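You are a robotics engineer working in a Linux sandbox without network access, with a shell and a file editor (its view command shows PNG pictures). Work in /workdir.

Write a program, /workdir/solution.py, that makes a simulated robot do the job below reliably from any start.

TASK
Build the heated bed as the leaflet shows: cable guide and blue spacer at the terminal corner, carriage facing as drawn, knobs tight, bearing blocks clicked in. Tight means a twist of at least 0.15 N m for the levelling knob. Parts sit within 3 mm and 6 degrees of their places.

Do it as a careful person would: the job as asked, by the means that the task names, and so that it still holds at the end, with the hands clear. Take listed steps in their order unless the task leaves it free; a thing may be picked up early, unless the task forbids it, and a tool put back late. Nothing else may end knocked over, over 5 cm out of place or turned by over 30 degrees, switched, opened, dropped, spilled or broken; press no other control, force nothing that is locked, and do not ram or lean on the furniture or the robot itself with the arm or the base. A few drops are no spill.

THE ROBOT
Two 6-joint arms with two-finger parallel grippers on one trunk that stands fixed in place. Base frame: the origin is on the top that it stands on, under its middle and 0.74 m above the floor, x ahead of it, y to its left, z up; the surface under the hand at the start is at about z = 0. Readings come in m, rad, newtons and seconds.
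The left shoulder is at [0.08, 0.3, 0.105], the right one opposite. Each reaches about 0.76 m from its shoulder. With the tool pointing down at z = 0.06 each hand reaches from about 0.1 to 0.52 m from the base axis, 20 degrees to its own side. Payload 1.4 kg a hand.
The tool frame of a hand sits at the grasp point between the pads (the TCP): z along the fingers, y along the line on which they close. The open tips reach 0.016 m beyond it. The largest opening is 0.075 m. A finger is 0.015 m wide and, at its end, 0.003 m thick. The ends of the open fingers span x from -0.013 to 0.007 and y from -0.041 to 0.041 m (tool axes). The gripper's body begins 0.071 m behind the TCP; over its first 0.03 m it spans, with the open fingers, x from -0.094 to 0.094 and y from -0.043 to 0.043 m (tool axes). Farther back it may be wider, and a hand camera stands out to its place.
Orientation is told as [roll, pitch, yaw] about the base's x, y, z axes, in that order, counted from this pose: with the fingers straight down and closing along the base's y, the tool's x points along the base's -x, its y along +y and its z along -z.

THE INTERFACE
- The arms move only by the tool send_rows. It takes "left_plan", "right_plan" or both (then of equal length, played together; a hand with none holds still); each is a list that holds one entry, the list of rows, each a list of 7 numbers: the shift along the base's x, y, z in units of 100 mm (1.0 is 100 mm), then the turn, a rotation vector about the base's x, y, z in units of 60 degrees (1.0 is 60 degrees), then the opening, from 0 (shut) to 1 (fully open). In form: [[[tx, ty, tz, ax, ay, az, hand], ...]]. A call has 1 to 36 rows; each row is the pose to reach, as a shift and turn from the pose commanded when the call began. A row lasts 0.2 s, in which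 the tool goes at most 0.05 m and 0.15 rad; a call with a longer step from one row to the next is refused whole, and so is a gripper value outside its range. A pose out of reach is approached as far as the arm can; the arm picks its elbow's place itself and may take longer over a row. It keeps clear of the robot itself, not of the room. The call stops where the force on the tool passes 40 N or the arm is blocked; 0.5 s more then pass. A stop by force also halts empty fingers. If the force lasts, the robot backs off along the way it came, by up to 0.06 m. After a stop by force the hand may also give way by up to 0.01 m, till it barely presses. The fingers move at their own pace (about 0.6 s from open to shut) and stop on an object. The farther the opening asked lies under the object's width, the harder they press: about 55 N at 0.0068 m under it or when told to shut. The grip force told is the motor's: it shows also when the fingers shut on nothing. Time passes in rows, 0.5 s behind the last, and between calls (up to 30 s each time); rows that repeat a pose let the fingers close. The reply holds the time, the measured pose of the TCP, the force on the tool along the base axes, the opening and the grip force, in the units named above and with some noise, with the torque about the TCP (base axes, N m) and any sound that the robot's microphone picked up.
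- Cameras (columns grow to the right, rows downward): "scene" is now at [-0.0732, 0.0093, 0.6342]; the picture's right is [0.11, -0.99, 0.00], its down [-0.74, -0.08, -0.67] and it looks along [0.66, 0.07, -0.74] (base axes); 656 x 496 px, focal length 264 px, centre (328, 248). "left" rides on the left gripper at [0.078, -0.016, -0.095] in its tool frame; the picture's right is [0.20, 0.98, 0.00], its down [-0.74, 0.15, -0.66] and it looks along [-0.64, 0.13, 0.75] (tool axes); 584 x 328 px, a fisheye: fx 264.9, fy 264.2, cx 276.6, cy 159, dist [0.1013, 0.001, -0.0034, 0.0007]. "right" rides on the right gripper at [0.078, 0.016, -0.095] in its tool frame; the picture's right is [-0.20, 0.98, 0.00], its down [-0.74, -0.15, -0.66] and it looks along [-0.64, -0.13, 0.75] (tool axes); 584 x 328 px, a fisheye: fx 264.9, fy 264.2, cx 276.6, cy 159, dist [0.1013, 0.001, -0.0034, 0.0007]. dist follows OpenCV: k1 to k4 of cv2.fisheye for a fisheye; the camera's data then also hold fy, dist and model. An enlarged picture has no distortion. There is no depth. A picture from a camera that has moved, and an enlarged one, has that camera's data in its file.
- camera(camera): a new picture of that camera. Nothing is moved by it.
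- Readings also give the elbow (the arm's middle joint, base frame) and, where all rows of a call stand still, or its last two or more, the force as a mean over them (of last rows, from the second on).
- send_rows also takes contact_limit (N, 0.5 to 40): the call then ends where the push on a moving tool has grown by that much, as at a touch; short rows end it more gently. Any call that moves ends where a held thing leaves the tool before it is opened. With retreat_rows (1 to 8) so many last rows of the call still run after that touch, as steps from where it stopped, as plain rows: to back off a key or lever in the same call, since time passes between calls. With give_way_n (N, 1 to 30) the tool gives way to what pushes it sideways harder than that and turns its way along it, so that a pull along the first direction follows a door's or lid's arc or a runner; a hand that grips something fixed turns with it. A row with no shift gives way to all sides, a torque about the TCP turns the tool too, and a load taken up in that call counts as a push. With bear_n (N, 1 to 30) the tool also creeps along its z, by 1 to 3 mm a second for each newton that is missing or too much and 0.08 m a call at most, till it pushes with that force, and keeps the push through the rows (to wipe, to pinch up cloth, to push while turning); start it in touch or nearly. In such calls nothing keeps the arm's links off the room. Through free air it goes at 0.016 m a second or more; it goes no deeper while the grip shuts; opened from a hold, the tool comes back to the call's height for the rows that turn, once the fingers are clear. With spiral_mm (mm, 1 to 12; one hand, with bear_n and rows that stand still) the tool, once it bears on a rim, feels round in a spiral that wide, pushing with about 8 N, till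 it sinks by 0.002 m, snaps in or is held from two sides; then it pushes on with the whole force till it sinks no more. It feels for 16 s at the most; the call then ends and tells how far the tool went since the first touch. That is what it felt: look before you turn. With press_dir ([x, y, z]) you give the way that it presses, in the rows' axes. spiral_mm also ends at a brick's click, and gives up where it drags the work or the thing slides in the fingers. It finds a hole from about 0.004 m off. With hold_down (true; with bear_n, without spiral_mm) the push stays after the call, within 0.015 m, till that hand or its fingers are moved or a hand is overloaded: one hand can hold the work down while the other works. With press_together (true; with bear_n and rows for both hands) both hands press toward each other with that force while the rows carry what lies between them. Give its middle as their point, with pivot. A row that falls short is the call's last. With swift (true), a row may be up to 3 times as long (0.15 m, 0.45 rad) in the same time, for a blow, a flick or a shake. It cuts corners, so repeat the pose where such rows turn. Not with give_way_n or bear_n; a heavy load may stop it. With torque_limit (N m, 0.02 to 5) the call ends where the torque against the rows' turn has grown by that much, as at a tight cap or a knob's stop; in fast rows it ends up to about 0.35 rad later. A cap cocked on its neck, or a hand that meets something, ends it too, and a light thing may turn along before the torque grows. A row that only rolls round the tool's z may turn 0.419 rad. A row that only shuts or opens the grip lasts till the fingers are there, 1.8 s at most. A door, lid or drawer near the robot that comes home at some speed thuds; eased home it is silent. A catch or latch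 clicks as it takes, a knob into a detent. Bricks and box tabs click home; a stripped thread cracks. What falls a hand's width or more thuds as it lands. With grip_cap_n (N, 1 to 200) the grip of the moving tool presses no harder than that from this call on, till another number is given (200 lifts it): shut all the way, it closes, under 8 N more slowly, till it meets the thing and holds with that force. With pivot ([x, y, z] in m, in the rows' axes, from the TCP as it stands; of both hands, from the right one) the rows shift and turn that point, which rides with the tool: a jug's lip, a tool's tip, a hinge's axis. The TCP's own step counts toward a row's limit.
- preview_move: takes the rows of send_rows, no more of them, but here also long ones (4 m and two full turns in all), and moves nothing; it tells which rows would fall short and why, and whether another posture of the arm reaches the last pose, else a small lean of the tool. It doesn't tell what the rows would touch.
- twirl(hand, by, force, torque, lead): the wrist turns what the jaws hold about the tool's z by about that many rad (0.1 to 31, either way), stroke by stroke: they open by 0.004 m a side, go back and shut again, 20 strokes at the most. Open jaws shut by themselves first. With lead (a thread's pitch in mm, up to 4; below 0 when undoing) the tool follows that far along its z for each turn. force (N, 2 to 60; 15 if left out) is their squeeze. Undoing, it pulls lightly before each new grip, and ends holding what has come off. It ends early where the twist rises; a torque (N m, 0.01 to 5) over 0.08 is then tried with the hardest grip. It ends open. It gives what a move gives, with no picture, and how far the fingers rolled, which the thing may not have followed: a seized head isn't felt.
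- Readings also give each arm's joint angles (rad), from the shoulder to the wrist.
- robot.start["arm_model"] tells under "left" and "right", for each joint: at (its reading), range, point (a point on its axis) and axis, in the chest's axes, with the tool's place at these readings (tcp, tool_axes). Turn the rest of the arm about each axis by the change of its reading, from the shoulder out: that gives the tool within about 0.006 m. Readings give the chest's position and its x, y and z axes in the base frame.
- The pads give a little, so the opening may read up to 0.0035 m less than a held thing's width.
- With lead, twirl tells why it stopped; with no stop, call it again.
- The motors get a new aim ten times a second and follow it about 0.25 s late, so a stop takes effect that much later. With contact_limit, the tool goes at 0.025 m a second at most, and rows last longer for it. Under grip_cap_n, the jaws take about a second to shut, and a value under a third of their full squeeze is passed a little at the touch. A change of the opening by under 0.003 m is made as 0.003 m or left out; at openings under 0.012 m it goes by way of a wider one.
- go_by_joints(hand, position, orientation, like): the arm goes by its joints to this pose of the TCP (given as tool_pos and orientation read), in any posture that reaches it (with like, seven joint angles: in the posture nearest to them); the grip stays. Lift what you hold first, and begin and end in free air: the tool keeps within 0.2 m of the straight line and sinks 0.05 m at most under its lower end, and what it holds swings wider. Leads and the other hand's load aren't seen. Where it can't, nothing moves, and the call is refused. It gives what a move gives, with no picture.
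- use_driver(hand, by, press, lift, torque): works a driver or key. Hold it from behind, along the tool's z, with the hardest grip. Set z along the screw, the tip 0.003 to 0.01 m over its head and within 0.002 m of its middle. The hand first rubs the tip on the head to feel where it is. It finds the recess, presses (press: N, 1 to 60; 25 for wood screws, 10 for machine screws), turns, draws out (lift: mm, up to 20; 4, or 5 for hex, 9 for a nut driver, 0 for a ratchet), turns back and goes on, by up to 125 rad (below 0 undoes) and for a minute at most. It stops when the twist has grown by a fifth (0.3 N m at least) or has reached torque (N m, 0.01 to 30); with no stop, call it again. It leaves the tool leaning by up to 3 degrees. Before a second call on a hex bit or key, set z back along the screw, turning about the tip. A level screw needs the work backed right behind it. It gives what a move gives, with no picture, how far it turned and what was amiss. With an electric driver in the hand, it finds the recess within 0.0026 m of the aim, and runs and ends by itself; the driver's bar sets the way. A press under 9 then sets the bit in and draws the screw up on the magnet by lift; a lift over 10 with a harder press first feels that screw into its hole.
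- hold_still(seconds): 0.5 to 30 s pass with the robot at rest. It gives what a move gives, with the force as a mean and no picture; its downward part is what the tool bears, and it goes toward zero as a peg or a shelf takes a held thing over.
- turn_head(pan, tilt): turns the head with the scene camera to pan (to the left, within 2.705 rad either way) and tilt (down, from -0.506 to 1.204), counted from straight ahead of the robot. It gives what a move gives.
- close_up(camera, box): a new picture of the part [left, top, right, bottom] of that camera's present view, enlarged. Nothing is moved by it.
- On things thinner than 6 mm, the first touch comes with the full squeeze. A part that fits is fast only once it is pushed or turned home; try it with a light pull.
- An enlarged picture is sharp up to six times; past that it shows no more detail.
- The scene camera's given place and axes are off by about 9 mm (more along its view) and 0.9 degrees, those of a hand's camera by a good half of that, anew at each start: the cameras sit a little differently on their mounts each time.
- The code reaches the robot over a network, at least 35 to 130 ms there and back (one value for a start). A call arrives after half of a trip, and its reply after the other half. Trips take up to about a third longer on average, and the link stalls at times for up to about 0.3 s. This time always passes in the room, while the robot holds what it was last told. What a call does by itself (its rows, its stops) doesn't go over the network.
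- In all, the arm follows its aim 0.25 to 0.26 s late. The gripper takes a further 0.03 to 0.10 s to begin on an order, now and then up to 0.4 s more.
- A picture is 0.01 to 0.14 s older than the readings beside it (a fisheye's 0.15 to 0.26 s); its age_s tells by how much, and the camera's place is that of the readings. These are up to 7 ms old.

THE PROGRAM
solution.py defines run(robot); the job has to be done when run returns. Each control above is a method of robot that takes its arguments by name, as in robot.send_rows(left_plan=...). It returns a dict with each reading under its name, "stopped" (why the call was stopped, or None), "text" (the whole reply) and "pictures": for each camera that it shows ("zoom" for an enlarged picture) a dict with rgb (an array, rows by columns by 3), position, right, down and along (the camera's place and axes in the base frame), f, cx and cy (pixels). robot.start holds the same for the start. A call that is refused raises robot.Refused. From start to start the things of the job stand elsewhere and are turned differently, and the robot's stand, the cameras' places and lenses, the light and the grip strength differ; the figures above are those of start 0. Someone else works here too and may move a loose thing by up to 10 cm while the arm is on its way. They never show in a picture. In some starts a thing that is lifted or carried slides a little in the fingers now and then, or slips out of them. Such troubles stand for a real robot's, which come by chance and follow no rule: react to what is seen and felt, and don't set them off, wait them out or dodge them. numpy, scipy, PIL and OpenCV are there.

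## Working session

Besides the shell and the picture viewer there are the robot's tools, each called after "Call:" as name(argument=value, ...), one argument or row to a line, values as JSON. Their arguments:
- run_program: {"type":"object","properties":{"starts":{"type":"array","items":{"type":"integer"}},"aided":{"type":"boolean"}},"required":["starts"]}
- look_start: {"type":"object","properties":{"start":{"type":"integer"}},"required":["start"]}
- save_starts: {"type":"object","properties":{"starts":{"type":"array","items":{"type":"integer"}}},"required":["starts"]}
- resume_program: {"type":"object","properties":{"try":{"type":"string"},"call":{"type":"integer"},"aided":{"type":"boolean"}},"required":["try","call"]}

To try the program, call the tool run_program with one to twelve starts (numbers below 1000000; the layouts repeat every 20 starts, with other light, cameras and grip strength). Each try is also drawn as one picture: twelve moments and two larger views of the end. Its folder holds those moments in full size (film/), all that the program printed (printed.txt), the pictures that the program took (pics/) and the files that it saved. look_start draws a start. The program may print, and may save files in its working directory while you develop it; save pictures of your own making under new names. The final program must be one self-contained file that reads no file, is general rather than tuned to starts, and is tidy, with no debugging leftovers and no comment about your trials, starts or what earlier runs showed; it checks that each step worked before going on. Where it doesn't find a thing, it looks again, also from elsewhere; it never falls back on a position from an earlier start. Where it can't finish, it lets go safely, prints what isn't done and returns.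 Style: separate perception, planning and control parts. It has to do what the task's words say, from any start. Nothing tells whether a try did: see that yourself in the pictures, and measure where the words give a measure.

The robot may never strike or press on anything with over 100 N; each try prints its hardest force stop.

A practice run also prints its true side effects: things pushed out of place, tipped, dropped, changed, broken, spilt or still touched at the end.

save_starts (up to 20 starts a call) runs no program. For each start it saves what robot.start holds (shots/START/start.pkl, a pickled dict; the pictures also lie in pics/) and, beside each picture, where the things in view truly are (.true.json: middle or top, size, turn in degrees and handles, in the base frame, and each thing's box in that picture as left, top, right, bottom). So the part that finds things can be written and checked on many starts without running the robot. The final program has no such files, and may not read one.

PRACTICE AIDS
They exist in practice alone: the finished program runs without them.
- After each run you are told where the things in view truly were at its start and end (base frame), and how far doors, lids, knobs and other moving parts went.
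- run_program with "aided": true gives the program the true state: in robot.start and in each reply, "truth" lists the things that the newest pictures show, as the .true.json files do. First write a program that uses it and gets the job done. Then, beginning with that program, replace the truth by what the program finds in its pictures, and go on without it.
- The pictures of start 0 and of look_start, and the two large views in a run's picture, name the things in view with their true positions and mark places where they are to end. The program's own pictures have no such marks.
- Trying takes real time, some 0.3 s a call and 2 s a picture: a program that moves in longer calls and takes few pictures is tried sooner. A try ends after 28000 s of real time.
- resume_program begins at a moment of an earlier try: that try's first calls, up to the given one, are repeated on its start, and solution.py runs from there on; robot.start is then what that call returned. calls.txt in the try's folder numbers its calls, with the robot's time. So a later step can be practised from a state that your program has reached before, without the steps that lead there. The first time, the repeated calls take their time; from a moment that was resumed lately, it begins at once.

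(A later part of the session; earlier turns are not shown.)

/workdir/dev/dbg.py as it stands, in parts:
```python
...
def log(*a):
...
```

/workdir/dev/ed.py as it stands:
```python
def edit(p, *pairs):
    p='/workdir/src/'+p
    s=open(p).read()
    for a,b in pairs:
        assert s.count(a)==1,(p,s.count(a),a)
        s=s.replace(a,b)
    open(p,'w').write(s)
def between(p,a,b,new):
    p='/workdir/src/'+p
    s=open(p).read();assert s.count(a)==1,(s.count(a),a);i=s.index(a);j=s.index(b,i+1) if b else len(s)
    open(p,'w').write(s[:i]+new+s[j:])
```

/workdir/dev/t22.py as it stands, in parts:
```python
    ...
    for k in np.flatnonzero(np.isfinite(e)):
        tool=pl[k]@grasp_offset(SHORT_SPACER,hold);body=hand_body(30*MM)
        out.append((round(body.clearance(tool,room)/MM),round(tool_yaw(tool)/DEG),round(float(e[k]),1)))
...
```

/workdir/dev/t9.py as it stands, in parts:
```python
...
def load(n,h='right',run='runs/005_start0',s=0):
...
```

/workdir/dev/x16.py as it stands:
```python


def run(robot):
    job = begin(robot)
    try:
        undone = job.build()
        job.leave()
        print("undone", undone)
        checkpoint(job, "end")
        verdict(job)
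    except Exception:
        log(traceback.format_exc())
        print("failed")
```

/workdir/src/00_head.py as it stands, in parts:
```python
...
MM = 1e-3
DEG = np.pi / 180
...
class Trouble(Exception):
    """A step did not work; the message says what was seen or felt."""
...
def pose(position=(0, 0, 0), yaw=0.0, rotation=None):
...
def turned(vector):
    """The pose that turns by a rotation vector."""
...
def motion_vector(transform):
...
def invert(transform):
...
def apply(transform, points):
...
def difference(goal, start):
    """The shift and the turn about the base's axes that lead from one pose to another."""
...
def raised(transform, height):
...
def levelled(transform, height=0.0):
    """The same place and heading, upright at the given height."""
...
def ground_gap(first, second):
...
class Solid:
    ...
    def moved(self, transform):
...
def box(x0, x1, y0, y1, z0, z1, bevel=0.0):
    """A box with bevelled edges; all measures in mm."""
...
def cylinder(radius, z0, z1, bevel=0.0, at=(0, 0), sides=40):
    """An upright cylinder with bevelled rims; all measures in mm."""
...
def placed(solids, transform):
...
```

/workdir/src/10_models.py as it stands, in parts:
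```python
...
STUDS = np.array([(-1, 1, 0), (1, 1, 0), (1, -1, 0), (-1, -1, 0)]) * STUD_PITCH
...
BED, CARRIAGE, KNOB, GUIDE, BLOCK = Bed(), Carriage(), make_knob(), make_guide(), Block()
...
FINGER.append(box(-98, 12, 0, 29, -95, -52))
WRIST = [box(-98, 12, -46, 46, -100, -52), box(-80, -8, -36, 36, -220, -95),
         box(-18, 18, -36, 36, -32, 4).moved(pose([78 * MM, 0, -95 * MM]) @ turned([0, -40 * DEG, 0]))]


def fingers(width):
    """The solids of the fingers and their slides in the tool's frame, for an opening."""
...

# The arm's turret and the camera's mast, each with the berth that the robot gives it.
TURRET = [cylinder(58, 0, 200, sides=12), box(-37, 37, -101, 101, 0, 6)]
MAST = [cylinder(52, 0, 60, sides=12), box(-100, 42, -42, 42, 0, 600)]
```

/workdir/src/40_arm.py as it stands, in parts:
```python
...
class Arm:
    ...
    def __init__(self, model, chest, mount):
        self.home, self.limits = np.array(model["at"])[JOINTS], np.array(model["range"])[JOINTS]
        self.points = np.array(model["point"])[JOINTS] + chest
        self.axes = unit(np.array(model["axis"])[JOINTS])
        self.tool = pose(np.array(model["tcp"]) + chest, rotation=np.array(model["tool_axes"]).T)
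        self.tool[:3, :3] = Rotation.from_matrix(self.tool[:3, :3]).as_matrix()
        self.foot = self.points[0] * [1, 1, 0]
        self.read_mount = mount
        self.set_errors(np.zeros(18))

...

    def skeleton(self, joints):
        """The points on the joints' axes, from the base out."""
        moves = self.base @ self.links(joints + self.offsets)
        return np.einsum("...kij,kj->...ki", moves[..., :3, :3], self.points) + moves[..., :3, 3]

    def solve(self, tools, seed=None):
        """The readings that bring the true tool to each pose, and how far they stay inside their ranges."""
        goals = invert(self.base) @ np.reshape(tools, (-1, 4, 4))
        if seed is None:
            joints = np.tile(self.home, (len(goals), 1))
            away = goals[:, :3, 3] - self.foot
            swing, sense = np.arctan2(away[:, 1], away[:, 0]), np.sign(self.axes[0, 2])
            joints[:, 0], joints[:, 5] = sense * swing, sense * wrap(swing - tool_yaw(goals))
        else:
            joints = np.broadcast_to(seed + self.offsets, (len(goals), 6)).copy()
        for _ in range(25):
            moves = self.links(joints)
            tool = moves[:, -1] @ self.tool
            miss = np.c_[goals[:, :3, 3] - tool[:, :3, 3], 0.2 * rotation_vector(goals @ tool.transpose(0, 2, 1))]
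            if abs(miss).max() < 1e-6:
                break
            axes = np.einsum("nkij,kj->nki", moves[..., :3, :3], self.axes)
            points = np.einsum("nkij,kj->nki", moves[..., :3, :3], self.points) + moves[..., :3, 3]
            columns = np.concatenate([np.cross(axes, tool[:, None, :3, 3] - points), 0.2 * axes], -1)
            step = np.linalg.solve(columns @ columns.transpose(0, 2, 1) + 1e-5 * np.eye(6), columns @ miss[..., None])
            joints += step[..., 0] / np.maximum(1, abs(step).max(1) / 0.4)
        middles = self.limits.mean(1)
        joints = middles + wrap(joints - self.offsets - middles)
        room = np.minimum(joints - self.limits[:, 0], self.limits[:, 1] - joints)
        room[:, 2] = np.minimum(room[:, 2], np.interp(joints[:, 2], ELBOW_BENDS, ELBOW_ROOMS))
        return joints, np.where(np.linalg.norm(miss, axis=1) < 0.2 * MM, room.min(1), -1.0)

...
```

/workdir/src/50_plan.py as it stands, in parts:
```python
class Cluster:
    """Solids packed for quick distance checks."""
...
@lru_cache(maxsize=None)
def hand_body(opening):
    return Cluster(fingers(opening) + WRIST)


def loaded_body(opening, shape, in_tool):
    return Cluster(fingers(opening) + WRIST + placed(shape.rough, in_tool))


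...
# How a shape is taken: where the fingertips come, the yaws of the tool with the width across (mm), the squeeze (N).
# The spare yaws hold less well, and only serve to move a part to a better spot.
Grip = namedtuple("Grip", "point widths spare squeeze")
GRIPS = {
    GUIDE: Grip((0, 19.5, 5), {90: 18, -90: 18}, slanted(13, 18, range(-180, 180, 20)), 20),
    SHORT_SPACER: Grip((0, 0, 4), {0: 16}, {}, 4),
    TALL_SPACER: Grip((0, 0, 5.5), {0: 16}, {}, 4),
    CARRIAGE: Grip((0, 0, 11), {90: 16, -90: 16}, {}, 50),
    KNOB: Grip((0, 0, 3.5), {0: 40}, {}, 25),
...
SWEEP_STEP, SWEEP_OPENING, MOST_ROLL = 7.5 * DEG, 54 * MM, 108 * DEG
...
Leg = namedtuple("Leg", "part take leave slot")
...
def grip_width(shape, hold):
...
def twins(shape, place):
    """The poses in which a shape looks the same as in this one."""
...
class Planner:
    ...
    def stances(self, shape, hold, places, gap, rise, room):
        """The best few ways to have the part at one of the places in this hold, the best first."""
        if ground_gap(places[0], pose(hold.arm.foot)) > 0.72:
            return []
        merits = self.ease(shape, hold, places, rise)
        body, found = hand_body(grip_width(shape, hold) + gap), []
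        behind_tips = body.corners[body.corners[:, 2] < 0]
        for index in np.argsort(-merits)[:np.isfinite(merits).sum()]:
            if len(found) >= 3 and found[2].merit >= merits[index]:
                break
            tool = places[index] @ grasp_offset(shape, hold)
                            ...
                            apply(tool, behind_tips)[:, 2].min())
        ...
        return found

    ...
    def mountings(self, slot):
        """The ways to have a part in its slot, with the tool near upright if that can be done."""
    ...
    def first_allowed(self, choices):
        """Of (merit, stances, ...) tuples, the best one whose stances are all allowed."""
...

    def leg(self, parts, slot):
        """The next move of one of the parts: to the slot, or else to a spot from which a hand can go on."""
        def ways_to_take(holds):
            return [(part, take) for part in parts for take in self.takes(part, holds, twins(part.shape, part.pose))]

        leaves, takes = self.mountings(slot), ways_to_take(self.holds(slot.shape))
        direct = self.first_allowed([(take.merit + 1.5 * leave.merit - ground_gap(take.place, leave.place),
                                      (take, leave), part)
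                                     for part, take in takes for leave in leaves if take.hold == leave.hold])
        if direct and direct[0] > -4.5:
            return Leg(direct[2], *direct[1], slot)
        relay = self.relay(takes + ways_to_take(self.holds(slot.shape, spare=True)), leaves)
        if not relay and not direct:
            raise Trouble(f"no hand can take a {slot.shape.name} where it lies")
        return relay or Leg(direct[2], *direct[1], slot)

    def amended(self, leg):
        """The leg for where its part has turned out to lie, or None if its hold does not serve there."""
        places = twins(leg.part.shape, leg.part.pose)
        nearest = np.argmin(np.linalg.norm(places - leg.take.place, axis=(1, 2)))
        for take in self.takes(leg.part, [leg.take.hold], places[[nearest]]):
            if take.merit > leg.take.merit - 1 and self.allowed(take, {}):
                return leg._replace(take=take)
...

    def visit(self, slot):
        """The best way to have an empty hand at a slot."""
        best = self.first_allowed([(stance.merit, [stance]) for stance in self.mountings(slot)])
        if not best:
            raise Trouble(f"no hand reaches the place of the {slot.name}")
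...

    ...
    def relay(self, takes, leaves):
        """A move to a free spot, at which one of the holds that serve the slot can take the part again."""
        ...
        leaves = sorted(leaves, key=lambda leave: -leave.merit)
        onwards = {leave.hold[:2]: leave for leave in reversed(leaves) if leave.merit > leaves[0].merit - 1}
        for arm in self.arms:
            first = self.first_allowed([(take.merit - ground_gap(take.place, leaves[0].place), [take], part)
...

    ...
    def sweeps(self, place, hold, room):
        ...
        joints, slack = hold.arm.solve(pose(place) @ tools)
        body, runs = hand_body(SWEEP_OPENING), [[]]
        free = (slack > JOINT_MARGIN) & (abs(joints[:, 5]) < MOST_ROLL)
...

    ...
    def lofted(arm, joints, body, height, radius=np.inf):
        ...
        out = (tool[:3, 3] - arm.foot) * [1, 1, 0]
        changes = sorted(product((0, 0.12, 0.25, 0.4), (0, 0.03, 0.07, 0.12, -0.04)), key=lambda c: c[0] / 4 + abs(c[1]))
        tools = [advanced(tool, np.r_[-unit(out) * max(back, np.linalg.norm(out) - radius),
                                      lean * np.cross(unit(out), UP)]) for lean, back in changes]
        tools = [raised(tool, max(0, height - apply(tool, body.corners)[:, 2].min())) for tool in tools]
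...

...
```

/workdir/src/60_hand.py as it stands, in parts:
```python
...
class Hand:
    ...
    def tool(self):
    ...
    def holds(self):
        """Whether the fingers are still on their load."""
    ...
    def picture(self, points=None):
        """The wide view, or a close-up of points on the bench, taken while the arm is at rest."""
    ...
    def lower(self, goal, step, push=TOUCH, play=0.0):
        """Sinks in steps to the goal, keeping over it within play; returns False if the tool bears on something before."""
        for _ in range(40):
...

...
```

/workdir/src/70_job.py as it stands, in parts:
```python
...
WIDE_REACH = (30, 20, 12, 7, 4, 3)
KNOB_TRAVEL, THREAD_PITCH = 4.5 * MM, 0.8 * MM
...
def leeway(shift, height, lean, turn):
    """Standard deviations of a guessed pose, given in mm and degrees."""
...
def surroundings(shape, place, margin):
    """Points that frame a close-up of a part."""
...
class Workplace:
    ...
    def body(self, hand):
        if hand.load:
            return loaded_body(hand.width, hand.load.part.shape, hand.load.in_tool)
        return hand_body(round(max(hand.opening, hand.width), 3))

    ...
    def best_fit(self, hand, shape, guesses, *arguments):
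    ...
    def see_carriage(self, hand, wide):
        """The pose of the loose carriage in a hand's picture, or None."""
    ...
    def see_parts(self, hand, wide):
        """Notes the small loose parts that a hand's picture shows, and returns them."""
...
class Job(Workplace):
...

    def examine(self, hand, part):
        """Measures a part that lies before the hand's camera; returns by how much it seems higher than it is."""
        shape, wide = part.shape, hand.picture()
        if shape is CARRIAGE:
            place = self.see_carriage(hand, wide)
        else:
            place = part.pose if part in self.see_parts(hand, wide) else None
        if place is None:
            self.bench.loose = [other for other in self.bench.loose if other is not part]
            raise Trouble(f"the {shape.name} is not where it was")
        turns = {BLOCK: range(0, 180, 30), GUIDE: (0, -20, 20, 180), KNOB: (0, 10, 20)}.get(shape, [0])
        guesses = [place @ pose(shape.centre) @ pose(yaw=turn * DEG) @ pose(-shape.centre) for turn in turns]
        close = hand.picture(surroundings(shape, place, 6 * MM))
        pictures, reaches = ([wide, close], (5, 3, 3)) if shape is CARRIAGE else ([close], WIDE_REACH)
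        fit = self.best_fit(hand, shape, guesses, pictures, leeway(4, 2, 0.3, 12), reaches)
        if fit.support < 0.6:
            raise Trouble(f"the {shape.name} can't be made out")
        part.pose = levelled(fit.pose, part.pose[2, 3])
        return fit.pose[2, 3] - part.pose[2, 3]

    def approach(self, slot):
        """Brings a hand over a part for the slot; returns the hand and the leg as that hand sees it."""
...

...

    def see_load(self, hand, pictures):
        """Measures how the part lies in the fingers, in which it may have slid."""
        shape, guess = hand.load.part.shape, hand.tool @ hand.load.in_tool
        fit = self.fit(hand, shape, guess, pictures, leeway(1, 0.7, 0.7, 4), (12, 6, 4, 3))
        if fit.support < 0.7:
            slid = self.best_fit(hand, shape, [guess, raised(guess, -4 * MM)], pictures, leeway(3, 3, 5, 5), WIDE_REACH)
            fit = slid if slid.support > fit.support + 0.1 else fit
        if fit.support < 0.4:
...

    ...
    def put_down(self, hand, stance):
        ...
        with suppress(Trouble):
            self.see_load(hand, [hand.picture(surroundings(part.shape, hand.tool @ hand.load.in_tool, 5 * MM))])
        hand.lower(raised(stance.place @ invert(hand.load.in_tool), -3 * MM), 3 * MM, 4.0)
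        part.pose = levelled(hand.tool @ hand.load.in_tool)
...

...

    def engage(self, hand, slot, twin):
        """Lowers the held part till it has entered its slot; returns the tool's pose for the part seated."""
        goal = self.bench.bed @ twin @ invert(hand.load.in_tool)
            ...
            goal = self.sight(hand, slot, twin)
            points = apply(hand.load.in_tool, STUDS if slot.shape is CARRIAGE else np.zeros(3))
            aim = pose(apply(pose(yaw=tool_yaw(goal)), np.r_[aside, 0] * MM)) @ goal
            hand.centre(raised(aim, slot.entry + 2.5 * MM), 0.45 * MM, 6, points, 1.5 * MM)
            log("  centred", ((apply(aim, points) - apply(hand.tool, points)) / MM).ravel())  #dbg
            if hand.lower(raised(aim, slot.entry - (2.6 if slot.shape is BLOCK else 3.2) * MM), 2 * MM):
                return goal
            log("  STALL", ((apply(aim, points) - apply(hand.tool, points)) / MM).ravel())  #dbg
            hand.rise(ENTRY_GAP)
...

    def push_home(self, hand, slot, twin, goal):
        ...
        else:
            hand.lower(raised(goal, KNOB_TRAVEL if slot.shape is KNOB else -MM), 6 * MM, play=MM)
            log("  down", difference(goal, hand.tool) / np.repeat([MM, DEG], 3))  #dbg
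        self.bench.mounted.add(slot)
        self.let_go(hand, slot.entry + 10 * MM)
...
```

```bash
cd /workdir/dev; grep -n "hand_body\|loaded_body\|WRIST" ../src/*.py *.py | cut -c1-170; cat > e1.py <<'EOF'
from ed import *
edit('10_models.py',
('''WRIST = [box(-98, 12, -46, 46, -100, -52), box(-80, -8, -36, 36, -220, -95),
         box(-18, 18, -36, 36, -32, 4).moved(pose([78 * MM, 0, -95 * MM]) @ turned([0, -40 * DEG, 0]))]
''','''WRIST = [box(-98, 12, -46, 46, -100, -52), box(-80, -8, -36, 36, -220, -95)]
CAMERA_CASE = box(-20, 20, -18, 18, -32, 4)
'''),
('TURRET = [cylinder(58, 0, 200, sides=12), box(-37, 37, -101, 101, 0, 6)]',
 'TURRET = [cylinder(56, 40, 200, sides=12), cylinder(45, 0, 40, sides=12), box(-37, 37, -101, 101, 0, 6)]'))
edit('40_arm.py',
('        self.read_mount = mount\n','        self.read_mount, self.wrist = mount, WRIST + [CAMERA_CASE.moved(mount)]\n'))
between('40_arm.py','    def skeleton(self, joints):','    def solve(self','')
edit('50_plan.py',
('''def hand_body(opening):
    return Cluster(fingers(opening) + WRIST)


def loaded_body(opening, shape, in_tool):
    return Cluster(fingers(opening) + WRIST + placed(shape.rough, in_tool))
''','''def hand_body(arm, opening):
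    return Cluster(fingers(opening) + arm.wrist)


def loaded_body(arm, opening, shape, in_tool):
    return Cluster(fingers(opening) + arm.wrist + placed(shape.rough, in_tool))
'''),
('hand_body(grip_width(shape, hold) + gap)','hand_body(hold.arm, grip_width(shape, hold) + gap)'),
('hand_body(SWEEP_OPENING)','hand_body(hold.arm, SWEEP_OPENING)'))
between('50_plan.py','    def leg(self, parts, slot):','    def amended(self','''    def leg(self, parts, slot):
        """The next move of one of the parts: to the slot, or else to a spot from which a hand can go on better."""
        def ways_to_take(holds):
            return [(part, take) for part in parts for take in self.takes(part, holds, twins(part.shape, part.pose))]

        def direct(choices):
            best = self.first_allowed(choices)
            return best and Leg(best[2], *best[1], slot)

        leaves, takes = self.mountings(slot), ways_to_take(self.holds(slot.shape))
        choices = [(take.merit + 1.5 * leave.merit - ground_gap(take.place, leave.place), (take, leave), part)
                   for part, take in takes for leave in leaves if take.hold == leave.hold]
        best = self.visit(slot, leaves).merit
        leg = (direct([choice for choice in choices if choice[0] > -4.5 and choice[1][1].merit > best - 1.4])
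               or self.relay(takes + ways_to_take(self.holds(slot.shape, spare=True)),
                             [leave for leave in leaves if best - 1 < leave.merit <= best])
               or direct(choices))
        if not leg:
            raise Trouble(f"no hand can take a {slot.shape.name} where it lies")
        return leg

''')
edit('50_plan.py',
('''    def visit(self, slot):
        """The best way to have an empty hand at a slot."""
        best = self.first_allowed([(stance.merit, [stance]) for stance in self.mountings(slot)])
''','''    def visit(self, slot, mountings=None):
        """The best way to have a hand at a slot."""
        best = self.first_allowed([(stance.merit, [stance]) for stance in mountings or self.mountings(slot)])
'''),
('''        onwards = {leave.hold[:2]: leave for leave in reversed(leaves) if leave.merit > leaves[0].merit - 1}
''','''        onwards = {leave.hold[:2]: leave for leave in reversed(leaves)}
'''),
('''        changes = sorted(product((0, 0.12, 0.25, 0.4), (0, 0.03, 0.07, 0.12, -0.04)), key=lambda c: c[0] / 4 + abs(c[1]))
''','''        changes = sorted(product((0, 0.12, 0.25, 0.4), (0, 0.03, 0.07, 0.12, -0.04)),
                         key=lambda change: change[0] / 4 + abs(change[1]))
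'''))
edit('60_hand.py',
('"""Sinks in steps to the goal, keeping over it within play; returns False if the tool bears on something before."""',
 '"""Sinks in steps to the goal, keeping over it within play; returns False if it meets something first."""'))
edit('70_job.py',
('loaded_body(hand.width,','loaded_body(hand.arm, hand.width,'),
('hand_body(round(max','hand_body(hand.arm, round(max'))
between('70_job.py','    def examine(self, hand, part):','    def approach(self','''    def examine(self, hand, part):
        """Measures a part that lies before the hand's camera; returns by how much it seems higher than it is."""
        shape, wide = part.shape, hand.picture()
        if shape is CARRIAGE:
            place = self.see_carriage(hand, wide)
        else:
            self.see_parts(hand, wide)
            place = part.pose if part in self.bench.loose else None
        if place is not None:
            turns = {BLOCK: range(0, 180, 30), GUIDE: (0, -20, 20, 180), KNOB: (0, 10, 20)}.get(shape, [0])
            guesses = [place @ pose(shape.centre) @ pose(yaw=turn * DEG) @ pose(-shape.centre) for turn in turns]
            close = hand.picture(surroundings(shape, place, 6 * MM))
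            pictures, reaches = ([wide, close], (5, 3, 3)) if shape is CARRIAGE else ([close], WIDE_REACH)
            fit = self.best_fit(hand, shape, guesses, pictures, leeway(4, 2, 0.3, 12), reaches)
            if fit.support > 0.6:
                part.pose = levelled(fit.pose, part.pose[2, 3])
                return fit.pose[2, 3] - part.pose[2, 3]
        self.bench.loose = [other for other in self.bench.loose if other is not part]
        raise Trouble(f"the {shape.name} is not seen where it was")

''')
edit('70_job.py',
('''    def see_load(self, hand, pictures):
        """Measures how the part lies in the fingers, in which it may have slid."""
        shape, guess = hand.load.part.shape, hand.tool @ hand.load.in_tool
        fit = self.fit(hand, shape, guess, pictures, leeway(1, 0.7, 0.7, 4), (12, 6, 4, 3))
        if fit.support < 0.7:
            slid = self.best_fit(hand, shape, [guess, raised(guess, -4 * MM)], pictures, leeway(3, 3, 5, 5), WIDE_REACH)
''','''    def see_load(self, hand, pictures=None):
        """Measures how the part lies in the fingers, in which it may have slid."""
        shape, guess = hand.load.part.shape, hand.tool @ hand.load.in_tool
        pictures = pictures or [hand.picture(surroundings(shape, guess, 5 * MM))]
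        fit = self.fit(hand, shape, guess, pictures, leeway(1, 0.7, 0.7, 4), (12, 6, 4, 3))
        if fit.support < 0.7:
            guesses = [raised(guess, height * MM) for height in (0, -4, 3)]
            slid = self.best_fit(hand, shape, guesses, pictures, leeway(3, 3, 5, 5), WIDE_REACH)
'''),
('''            self.see_load(hand, [hand.picture(surroundings(part.shape, hand.tool @ hand.load.in_tool, 5 * MM))])
''','''            self.see_load(hand)
'''),
('''    def engage(self, hand, slot, twin):
''','''    def is_threaded(self, hand, slot, seat):
        """Whether the held part has gone onto its stud, rather than slid or tipped in the fingers on top of it."""
        if not GRIPS[slot.shape].yields:
            return True
        self.see_load(hand)
        error = motion_vector(invert(seat) @ hand.tool @ hand.load.in_tool)
        log("  threaded", (error - np.r_[0, 0, slot.entry, 0, 0, 0]) / np.repeat([MM, DEG], 3))  #dbg
        return error[2] < slot.entry - 1.6 * MM and np.linalg.norm(error[3:5]) < 7 * DEG

    def engage(self, hand, slot, twin):
'''),
('''            points = apply(hand.load.in_tool, STUDS if slot.shape is CARRIAGE else np.zeros(3))
''','''            seat = goal @ hand.load.in_tool
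            points = apply(hand.load.in_tool, STUDS if slot.shape is CARRIAGE else np.zeros(3))
'''),
('''            if hand.lower(raised(aim, slot.entry - (2.6 if slot.shape is BLOCK else 3.2) * MM), 2 * MM):
                return goal
''','''            sunk = hand.lower(raised(aim, slot.entry - (2.6 if slot.shape is BLOCK else 3.2) * MM), 2 * MM)
            if sunk and self.is_threaded(hand, slot, seat):
                return goal
'''),
('''            hand.lower(raised(goal, KNOB_TRAVEL if slot.shape is KNOB else -MM), 6 * MM, play=MM)
            log("  down", difference(goal, hand.tool) / np.repeat([MM, DEG], 3))  #dbg
''','''            seat = goal @ hand.load.in_tool
            hand.lower(raised(goal, KNOB_TRAVEL if slot.shape is KNOB else -MM), 6 * MM, play=MM)
            log("  down", difference(goal, hand.tool) / np.repeat([MM, DEG], 3))  #dbg
            if hand.tool[2, 3] - goal[2, 3] > 4 * MM and not self.is_threaded(hand, slot, seat):
                raise Trouble(f"the {slot.name} jams on its stud")
'''))
edit('50_plan.py',
('''# The spare yaws hold less well, and only serve to move a part to a better spot.
Grip = namedtuple("Grip", "point widths spare squeeze")
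''','''# The spare yaws hold less well, and only serve to move a part to a better spot.  A part that yields is held too
# lightly, or too far from its hole, for the arm to feel that it has missed its stud.
Grip = namedtuple("Grip", "point widths spare squeeze yields", defaults=[False])
'''),
('range(-180, 180, 20)), 20),','range(-180, 180, 20)), 20, True),'),
('(0, 0, 4), {0: 16}, {}, 4),','(0, 0, 4), {0: 16}, {}, 4, True),'),
('(0, 0, 5.5), {0: 16}, {}, 4),','(0, 0, 5.5), {0: 16}, {}, 4, True),'))
EOF
python3 e1.py; cd ..; sed -i 's/hand_body(30\*MM)/hand_body(hold.arm,30*MM)/' dev/t22.py; python3 dev/t22.py; cat dev/t16.py
```

```text
../src/10_models.py:216:WRIST = [box(-98, 12, -46, 46, -100, -52), box(-80, -8, -36, 36, -220, -95),
../src/50_plan.py:24:def hand_body(opening):
../src/50_plan.py:25:    return Cluster(fingers(opening) + WRIST)
../src/50_plan.py:28:def loaded_body(opening, shape, in_tool):
../src/50_plan.py:29:    return Cluster(fingers(opening) + WRIST + placed(shape.rough, in_tool))
../src/50_plan.py:120:        body, found = hand_body(grip_width(shape, hold) + gap), []
../src/50_plan.py:268:        body, runs = hand_body(SWEEP_OPENING), [[]]
../src/70_job.py:74:            return loaded_body(hand.width, hand.load.part.shape, hand.load.in_tool)
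../src/70_job.py:75:        return hand_body(round(max(hand.opening, hand.width), 3))
t16.py:25:                try: path=P.route(A,q[0],q[1],loaded_body(.02,slot.shape,invert(grasp_offset(slot.shape,leg.take.hold))),leg.part)
t22.py:10:        tool=pl[k]@grasp_offset(SHORT_SPACER,hold);body=hand_body(30*MM)
t24.py:8:    for s in placed(fingers(30*MM)+WRIST,invert(cam)@tool):
t25.py:14:    return dict(fing=Cluster(fingers(30*MM)),body=Cluster(WRIST[:1]),wrist=Cluster(WRIST[1:2]),cam=Cluster([cam.moved(arms[side].read_mount)]))
[146.7 -277.9 0.0 | 0.0 0.0] ['[84.1 -305.4 -2.8 | 0.1 0.8]', '[85.0 296.7 -3.0 | -0.1 0.7]'] [[0.333, 0.039, 0.017], [0.269, 0.34, 0.014]] [351.8 32.8 0.0 | -16.7 0.0]
R -35 [(-1, -30, -0.3), (-1, -45, -0.2), (-2, -15, -0.3), (-4, 0, -0.3), (-8, 30, -0.3), (-8, 15, -0.3)]
R -24 [(-2, -30, 0.1), (-8, -45, 0.0), (-13, -15, 0.1), (-20, -60, 0.0), (-21, 105, 0.0), (-24, 0, 0.1)]
R -12 [(-9, -30, 0.3), (-17, -15, 0.4), (-20, -45, 0.3), (-22, 90, 0.3), (-28, 105, 0.3), (-29, -60, 0.3)]
R 0 [(-18, -15, 0.7), (-23, -30, 0.6), (-27, 75, 0.6), (-30, 90, 0.6), (-31, -45, 0.6), (-31, -60, 0.4)]
R 8 [(-27, -15, 0.8), (-28, 0, 0.9), (-30, 120, 0.3), (-31, 105, 0.5), (-31, -60, 0.5), (-31, -75, 0.3)]
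R 15 [(-29, 15, 0.8), (-31, 120, -0.1), (-31, -75, -0.0), (-32, 105, 0.1), (-32, 45, 0.8), (-32, 0, 0.8)]
R 22 [(-30, -60, -0.3), (-32, 105, -0.3), (-35, -45, -0.1), (-36, 90, -0.2), (-39, 30, 0.6), (-39, 15, 0.6)]
R 28 [(-36, -45, -0.6), (-44, -30, -0.5), (-45, 75, -0.5), (-50, 30, 0.0), (-50, 15, 0.0), (-50, -15, -0.3)]
R 35 []
R 42 []
R 50 []
L -35 []
L -24 []
L -12 []
L 0 []
L 8 []
L 15 []
L 22 []
L 28 []
L 35 [(-31, -60, -0.2), (-31, -75, -0.0), (-36, -90, 0.0), (-45, -105, -0.2)]
L 42 [(-27, -120, -0.2), (-31, -60, 0.1), (-31, -75, 0.1), (-36, -45, -0.3), (-36, -90, 0.1), (-36, -105, 0.1)]
L 50 [(-1, -135, -0.6), (-11, -120, -0.2), (-22, -105, -0.1), (-30, -90, -0.1), (-31, -60, -0.1), (-31, -75, -0.1)]
from t14 import *
NAME['bed carriage']=CARRIAGE
def benchof(s):
    T=truthof(s);b=Bench()
    for t in T:
        if t['name']=='heated bed': b.bed=tp(t)
        elif t['name']=='leaflet': b.leaflet=tp(t)@pose(yaw=90*DEG)@pose([-.0965,0,0])
        else: b.loose.append(Part(NAME[t['name']],tp(t)@pose([0,-.0085*(t['name']=='cable guide'),0])))
    return b
if __name__=='__main__':
  for s in map(int,sys.argv[1:]):
    st=startof(s);b=benchof(s);arms=[armof(st,h) for h in('right','left')];P=Planner(b,arms,lambda a,j:True);out=[];t0=time.time()
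    for step in b.steps:
        for slot in sorted(step,key=lambda sl:-(b.bed@sl.seat)[1,3]):
            for k in range(4):
                if not b.parts(slot.shape): out.append('none');break
                try: leg=P.leg(b.parts(slot.shape),slot)
                except Trouble as e: out.append('!!'+str(e));break
                A=leg.take.hold.arm
                o='%s%s:%s%.0f'%('' if leg.slot else '>',slot.name[:2],'RL'[arms.index(A)],leg.take.hold.tilt/DEG)
                if min(leg.take.merit,leg.leave.merit)<-.8: o+='(%.1f,%.1f)'%(leg.take.merit,leg.leave.merit)
                if is_spare(slot.shape,leg.take.hold): o+='s'
                out.append(o)
                q=A.solve([raised(leg.take.tool,.02),raised(leg.leave.tool,(slot.entry if leg.slot else 0)+.012)])[0]
                try: path=P.route(A,q[0],q[1],loaded_body(.02,slot.shape,invert(grasp_offset(slot.shape,leg.take.hold))),leg.part)
                except Trouble as e: out[-1]+='!!route'
                if leg.slot: b.loose.remove(leg.part);b.mounted.add(slot);break
                leg.part.pose=leg.leave.place
    print(s,'%.0fs'%(time.time()-t0),*out,flush=True)
```

```bash
cd /workdir/dev; cat > e1.py <<'EOF'
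from ed import *
edit('10_models.py',
('TURRET = [cylinder(56, 40, 200, sides=12), cylinder(45, 0, 40, sides=12),','TURRET = [cylinder(48, 40, 200, sides=12), cylinder(40, 0, 40, sides=12),'),
("# The arm's turret and the camera's mast, each with the berth that the robot gives it.","# An arm's turret and the camera's mast.  Close to them, the robot's own guard has the last word."))
EOF
python3 e1.py; cd ..; sed -i 's/loaded_body(.02/loaded_body(A,.02/' dev/t16.py; python3 dev/t22.py | head -5; (python3 dev/t16.py 0 1 2 3 4 5 6 7 8 9 > /tmp/a.txt &  python3 dev/t16.py 10 11 12 13 14 15 16 17 18 19 > /tmp/b.txt; wait); cat /tmp/a.txt /tmp/b.txt
```

```text
[146.7 -277.9 0.0 | 0.0 0.0] ['[84.1 -305.4 -2.8 | 0.1 0.8]', '[85.0 296.7 -3.0 | -0.1 0.7]'] [[0.333, 0.039, 0.017], [0.269, 0.34, 0.014]] [351.8 32.8 0.0 | -16.7 0.0]
R -35 [(5, -45, -0.2), (0, 30, -0.3), (-1, 15, -0.3), (-1, -30, -0.3), (-2, 45, -0.3), (-2, 0, -0.3)]
R -24 [(6, -30, 0.1), (0, -45, 0.0), (-5, -15, 0.1), (-12, -60, 0.0), (-14, 105, 0.0), (-16, 0, 0.1)]
R -12 [(-1, -30, 0.3), (-9, -15, 0.4), (-12, -45, 0.3), (-14, 90, 0.3), (-20, 105, 0.3), (-21, -60, 0.3)]
R 0 [(-10, -15, 0.7), (-15, -30, 0.6), (-19, 75, 0.6), (-23, 90, 0.6), (-23, -45, 0.6), (-24, 120, 0.3)]
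0 56s ca:L8 bl:L15 or:L15 or:R8 or:R15 >ca:L8 ca:L8 kn:L22 >kn:R8 kn:L8 kn:R8 kn:R15 be:R22 >be:R35 be:L8 >be:R42 be:R15
1 42s ca:L15 >bl:R8 bl:L15 or:L15 or:R8 or:R15 ca:L8 kn:R22 >kn:R8 kn:L8 kn:R8 kn:R15 be:R15 be:R28 be:R28
2 58s ca:L8 bl:L15 or:L8 or:L8 or:L8 >ca:L8 ca:L8 kn:L8 kn:L15 kn:R15 kn:R28 be:L8 >be:R15 be:L8 >be:R35 be:L8
3 33s >ca:R8 ca:L8 bl:R28(0.5,-1.4) or:L15 or:R8 or:R8 >ca:L8 ca:L8 kn:R22 kn:R28 kn:R8 kn:R8 be:R15 be:R15 be:R22
4 24s ca:R8 bl:R8 or:R8 or:R15 or:R8 ca:L15 kn:R8 kn:R15 kn:R8 none be:R8 be:R8 be:R15
5 31s ca:L8 bl:L22 or:L8 or:R8 or:R15 ca:L8 kn:L28 kn:L28 kn:R8 kn:R15 be:R28 be:R28 be:R22
6 29s ca:R22 bl:R22 or:L15 or:R8 or:R15 >ca:L8 ca:L8 kn:L15 kn:L28 kn:R8 kn:R8 be:R15 be:R15 be:R8
7 32s >ca:R8 ca:L8 none or:R15 or:R8 or:R8 >ca:L8 ca:L8 kn:R28 kn:R15 kn:R8 kn:R8 be:R22 be:R15 be:R28
8 29s ca:L8 bl:R28(0.3,-1.5) or:R15 or:R8 or:R8 ca:L8 kn:L15 kn:R28 kn:R8 kn:R8 be:R15 be:R15 be:R22
9 64s >ca:R8 ca:L15 >bl:R8 bl:L15 or:R22 or:R28 or:R8 ca:L8 >kn:R8 kn:L8 kn:R15 kn:R28 kn:R8 be:R28 be:R22 >be:R50(-2.1,-2.1)s be:R15
10 60s ca:L15 bl:L28 or:L22 or:L28 or:R8 ca:L8 >kn:R8 kn:L8 kn:R28 kn:R28 kn:R8 >be:R15 be:L8 be:R28 >be:R42 be:R22
11 40s ca:L22 bl:R22 or:R8 or:R8 or:R8 >ca:L8 ca:L15 kn:R15 kn:R8 kn:R8 none be:R8 be:R8 >be:R50(-2.0,-1.6)s be:R8
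12 83s ca:L-12(-0.4,-1.0) bl:L15 or:L8 or:L22 or:R22 ca:L8 kn:L15 kn:L22 kn:L28 kn:R15 >be:R22 be:L8 >be:R22 be:L8 >be:R28 be:L8
13 42s >ca:R8 ca:L8 >bl:R8 bl:L15 or:R15 or:R15 or:R8 ca:L8 kn:L15 kn:R15 kn:R15 kn:R8 be:R22 be:R22 be:R28
14 52s >ca:R8 ca:L8 >bl:R-24 bl:L8 or:L15 or:R8 or:R8 ca:L8 kn:R28 kn:R28 kn:R8 kn:R8 be:R15 be:R28 >be:R42 be:R8
15 39s ca:L8 bl:R8 or:L15 or:L22 or:R28 ca:L8 >kn:R8 kn:L8 >kn:R8 kn:L15 kn:R8 kn:R28 be:L28 be:R28 be:R28
16 36s ca:R22(0.5,-0.9) bl:R22(0.7,-1.6) or:L8 or:R22 or:R8 >ca:L8 ca:L8 kn:L15 kn:L28 kn:R28 kn:R8 be:R28(0.4,-0.9) be:R15 be:R28
17 43s ca:L15 bl:L15 or:L8 or:R8 or:R22 ca:L8 kn:L8 >kn:R8 kn:L8 kn:R8 kn:R22 be:L22 be:L28 be:R28
18 42s ca:L8 bl:R8 or:L8 or:L15 or:R28 ca:L8 >kn:R8 kn:L8 >kn:R8 kn:L22 kn:R8 kn:R28 be:R28(0.4,-1.1) be:R22 >be:R50(-0.8,-0.4) be:L15
19 32s >ca:R35 ca:L8 bl:R15 or:L15 or:R8 or:R8 ca:L8 kn:R15 kn:R28 kn:R8 kn:R8 be:R8 be:R15 be:R15
```

```bash
cd /workdir; python3 dev/build.py dev/x16.py; cat dev/sum.sh
```

```text
2396 lines
#!/bin/bash
# sum.sh run : short summary of each try
for d in runs/$1*; do echo "$d: $(grep -c STALL $d/log.txt) stalls; $(grep -c relay $d/log.txt) relaylegs; $(grep CHECKPOINT $d/log.txt | tail -1)"; grep "TROUBLE" $d/log.txt | uniq -c | cut -c1-150; done
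```

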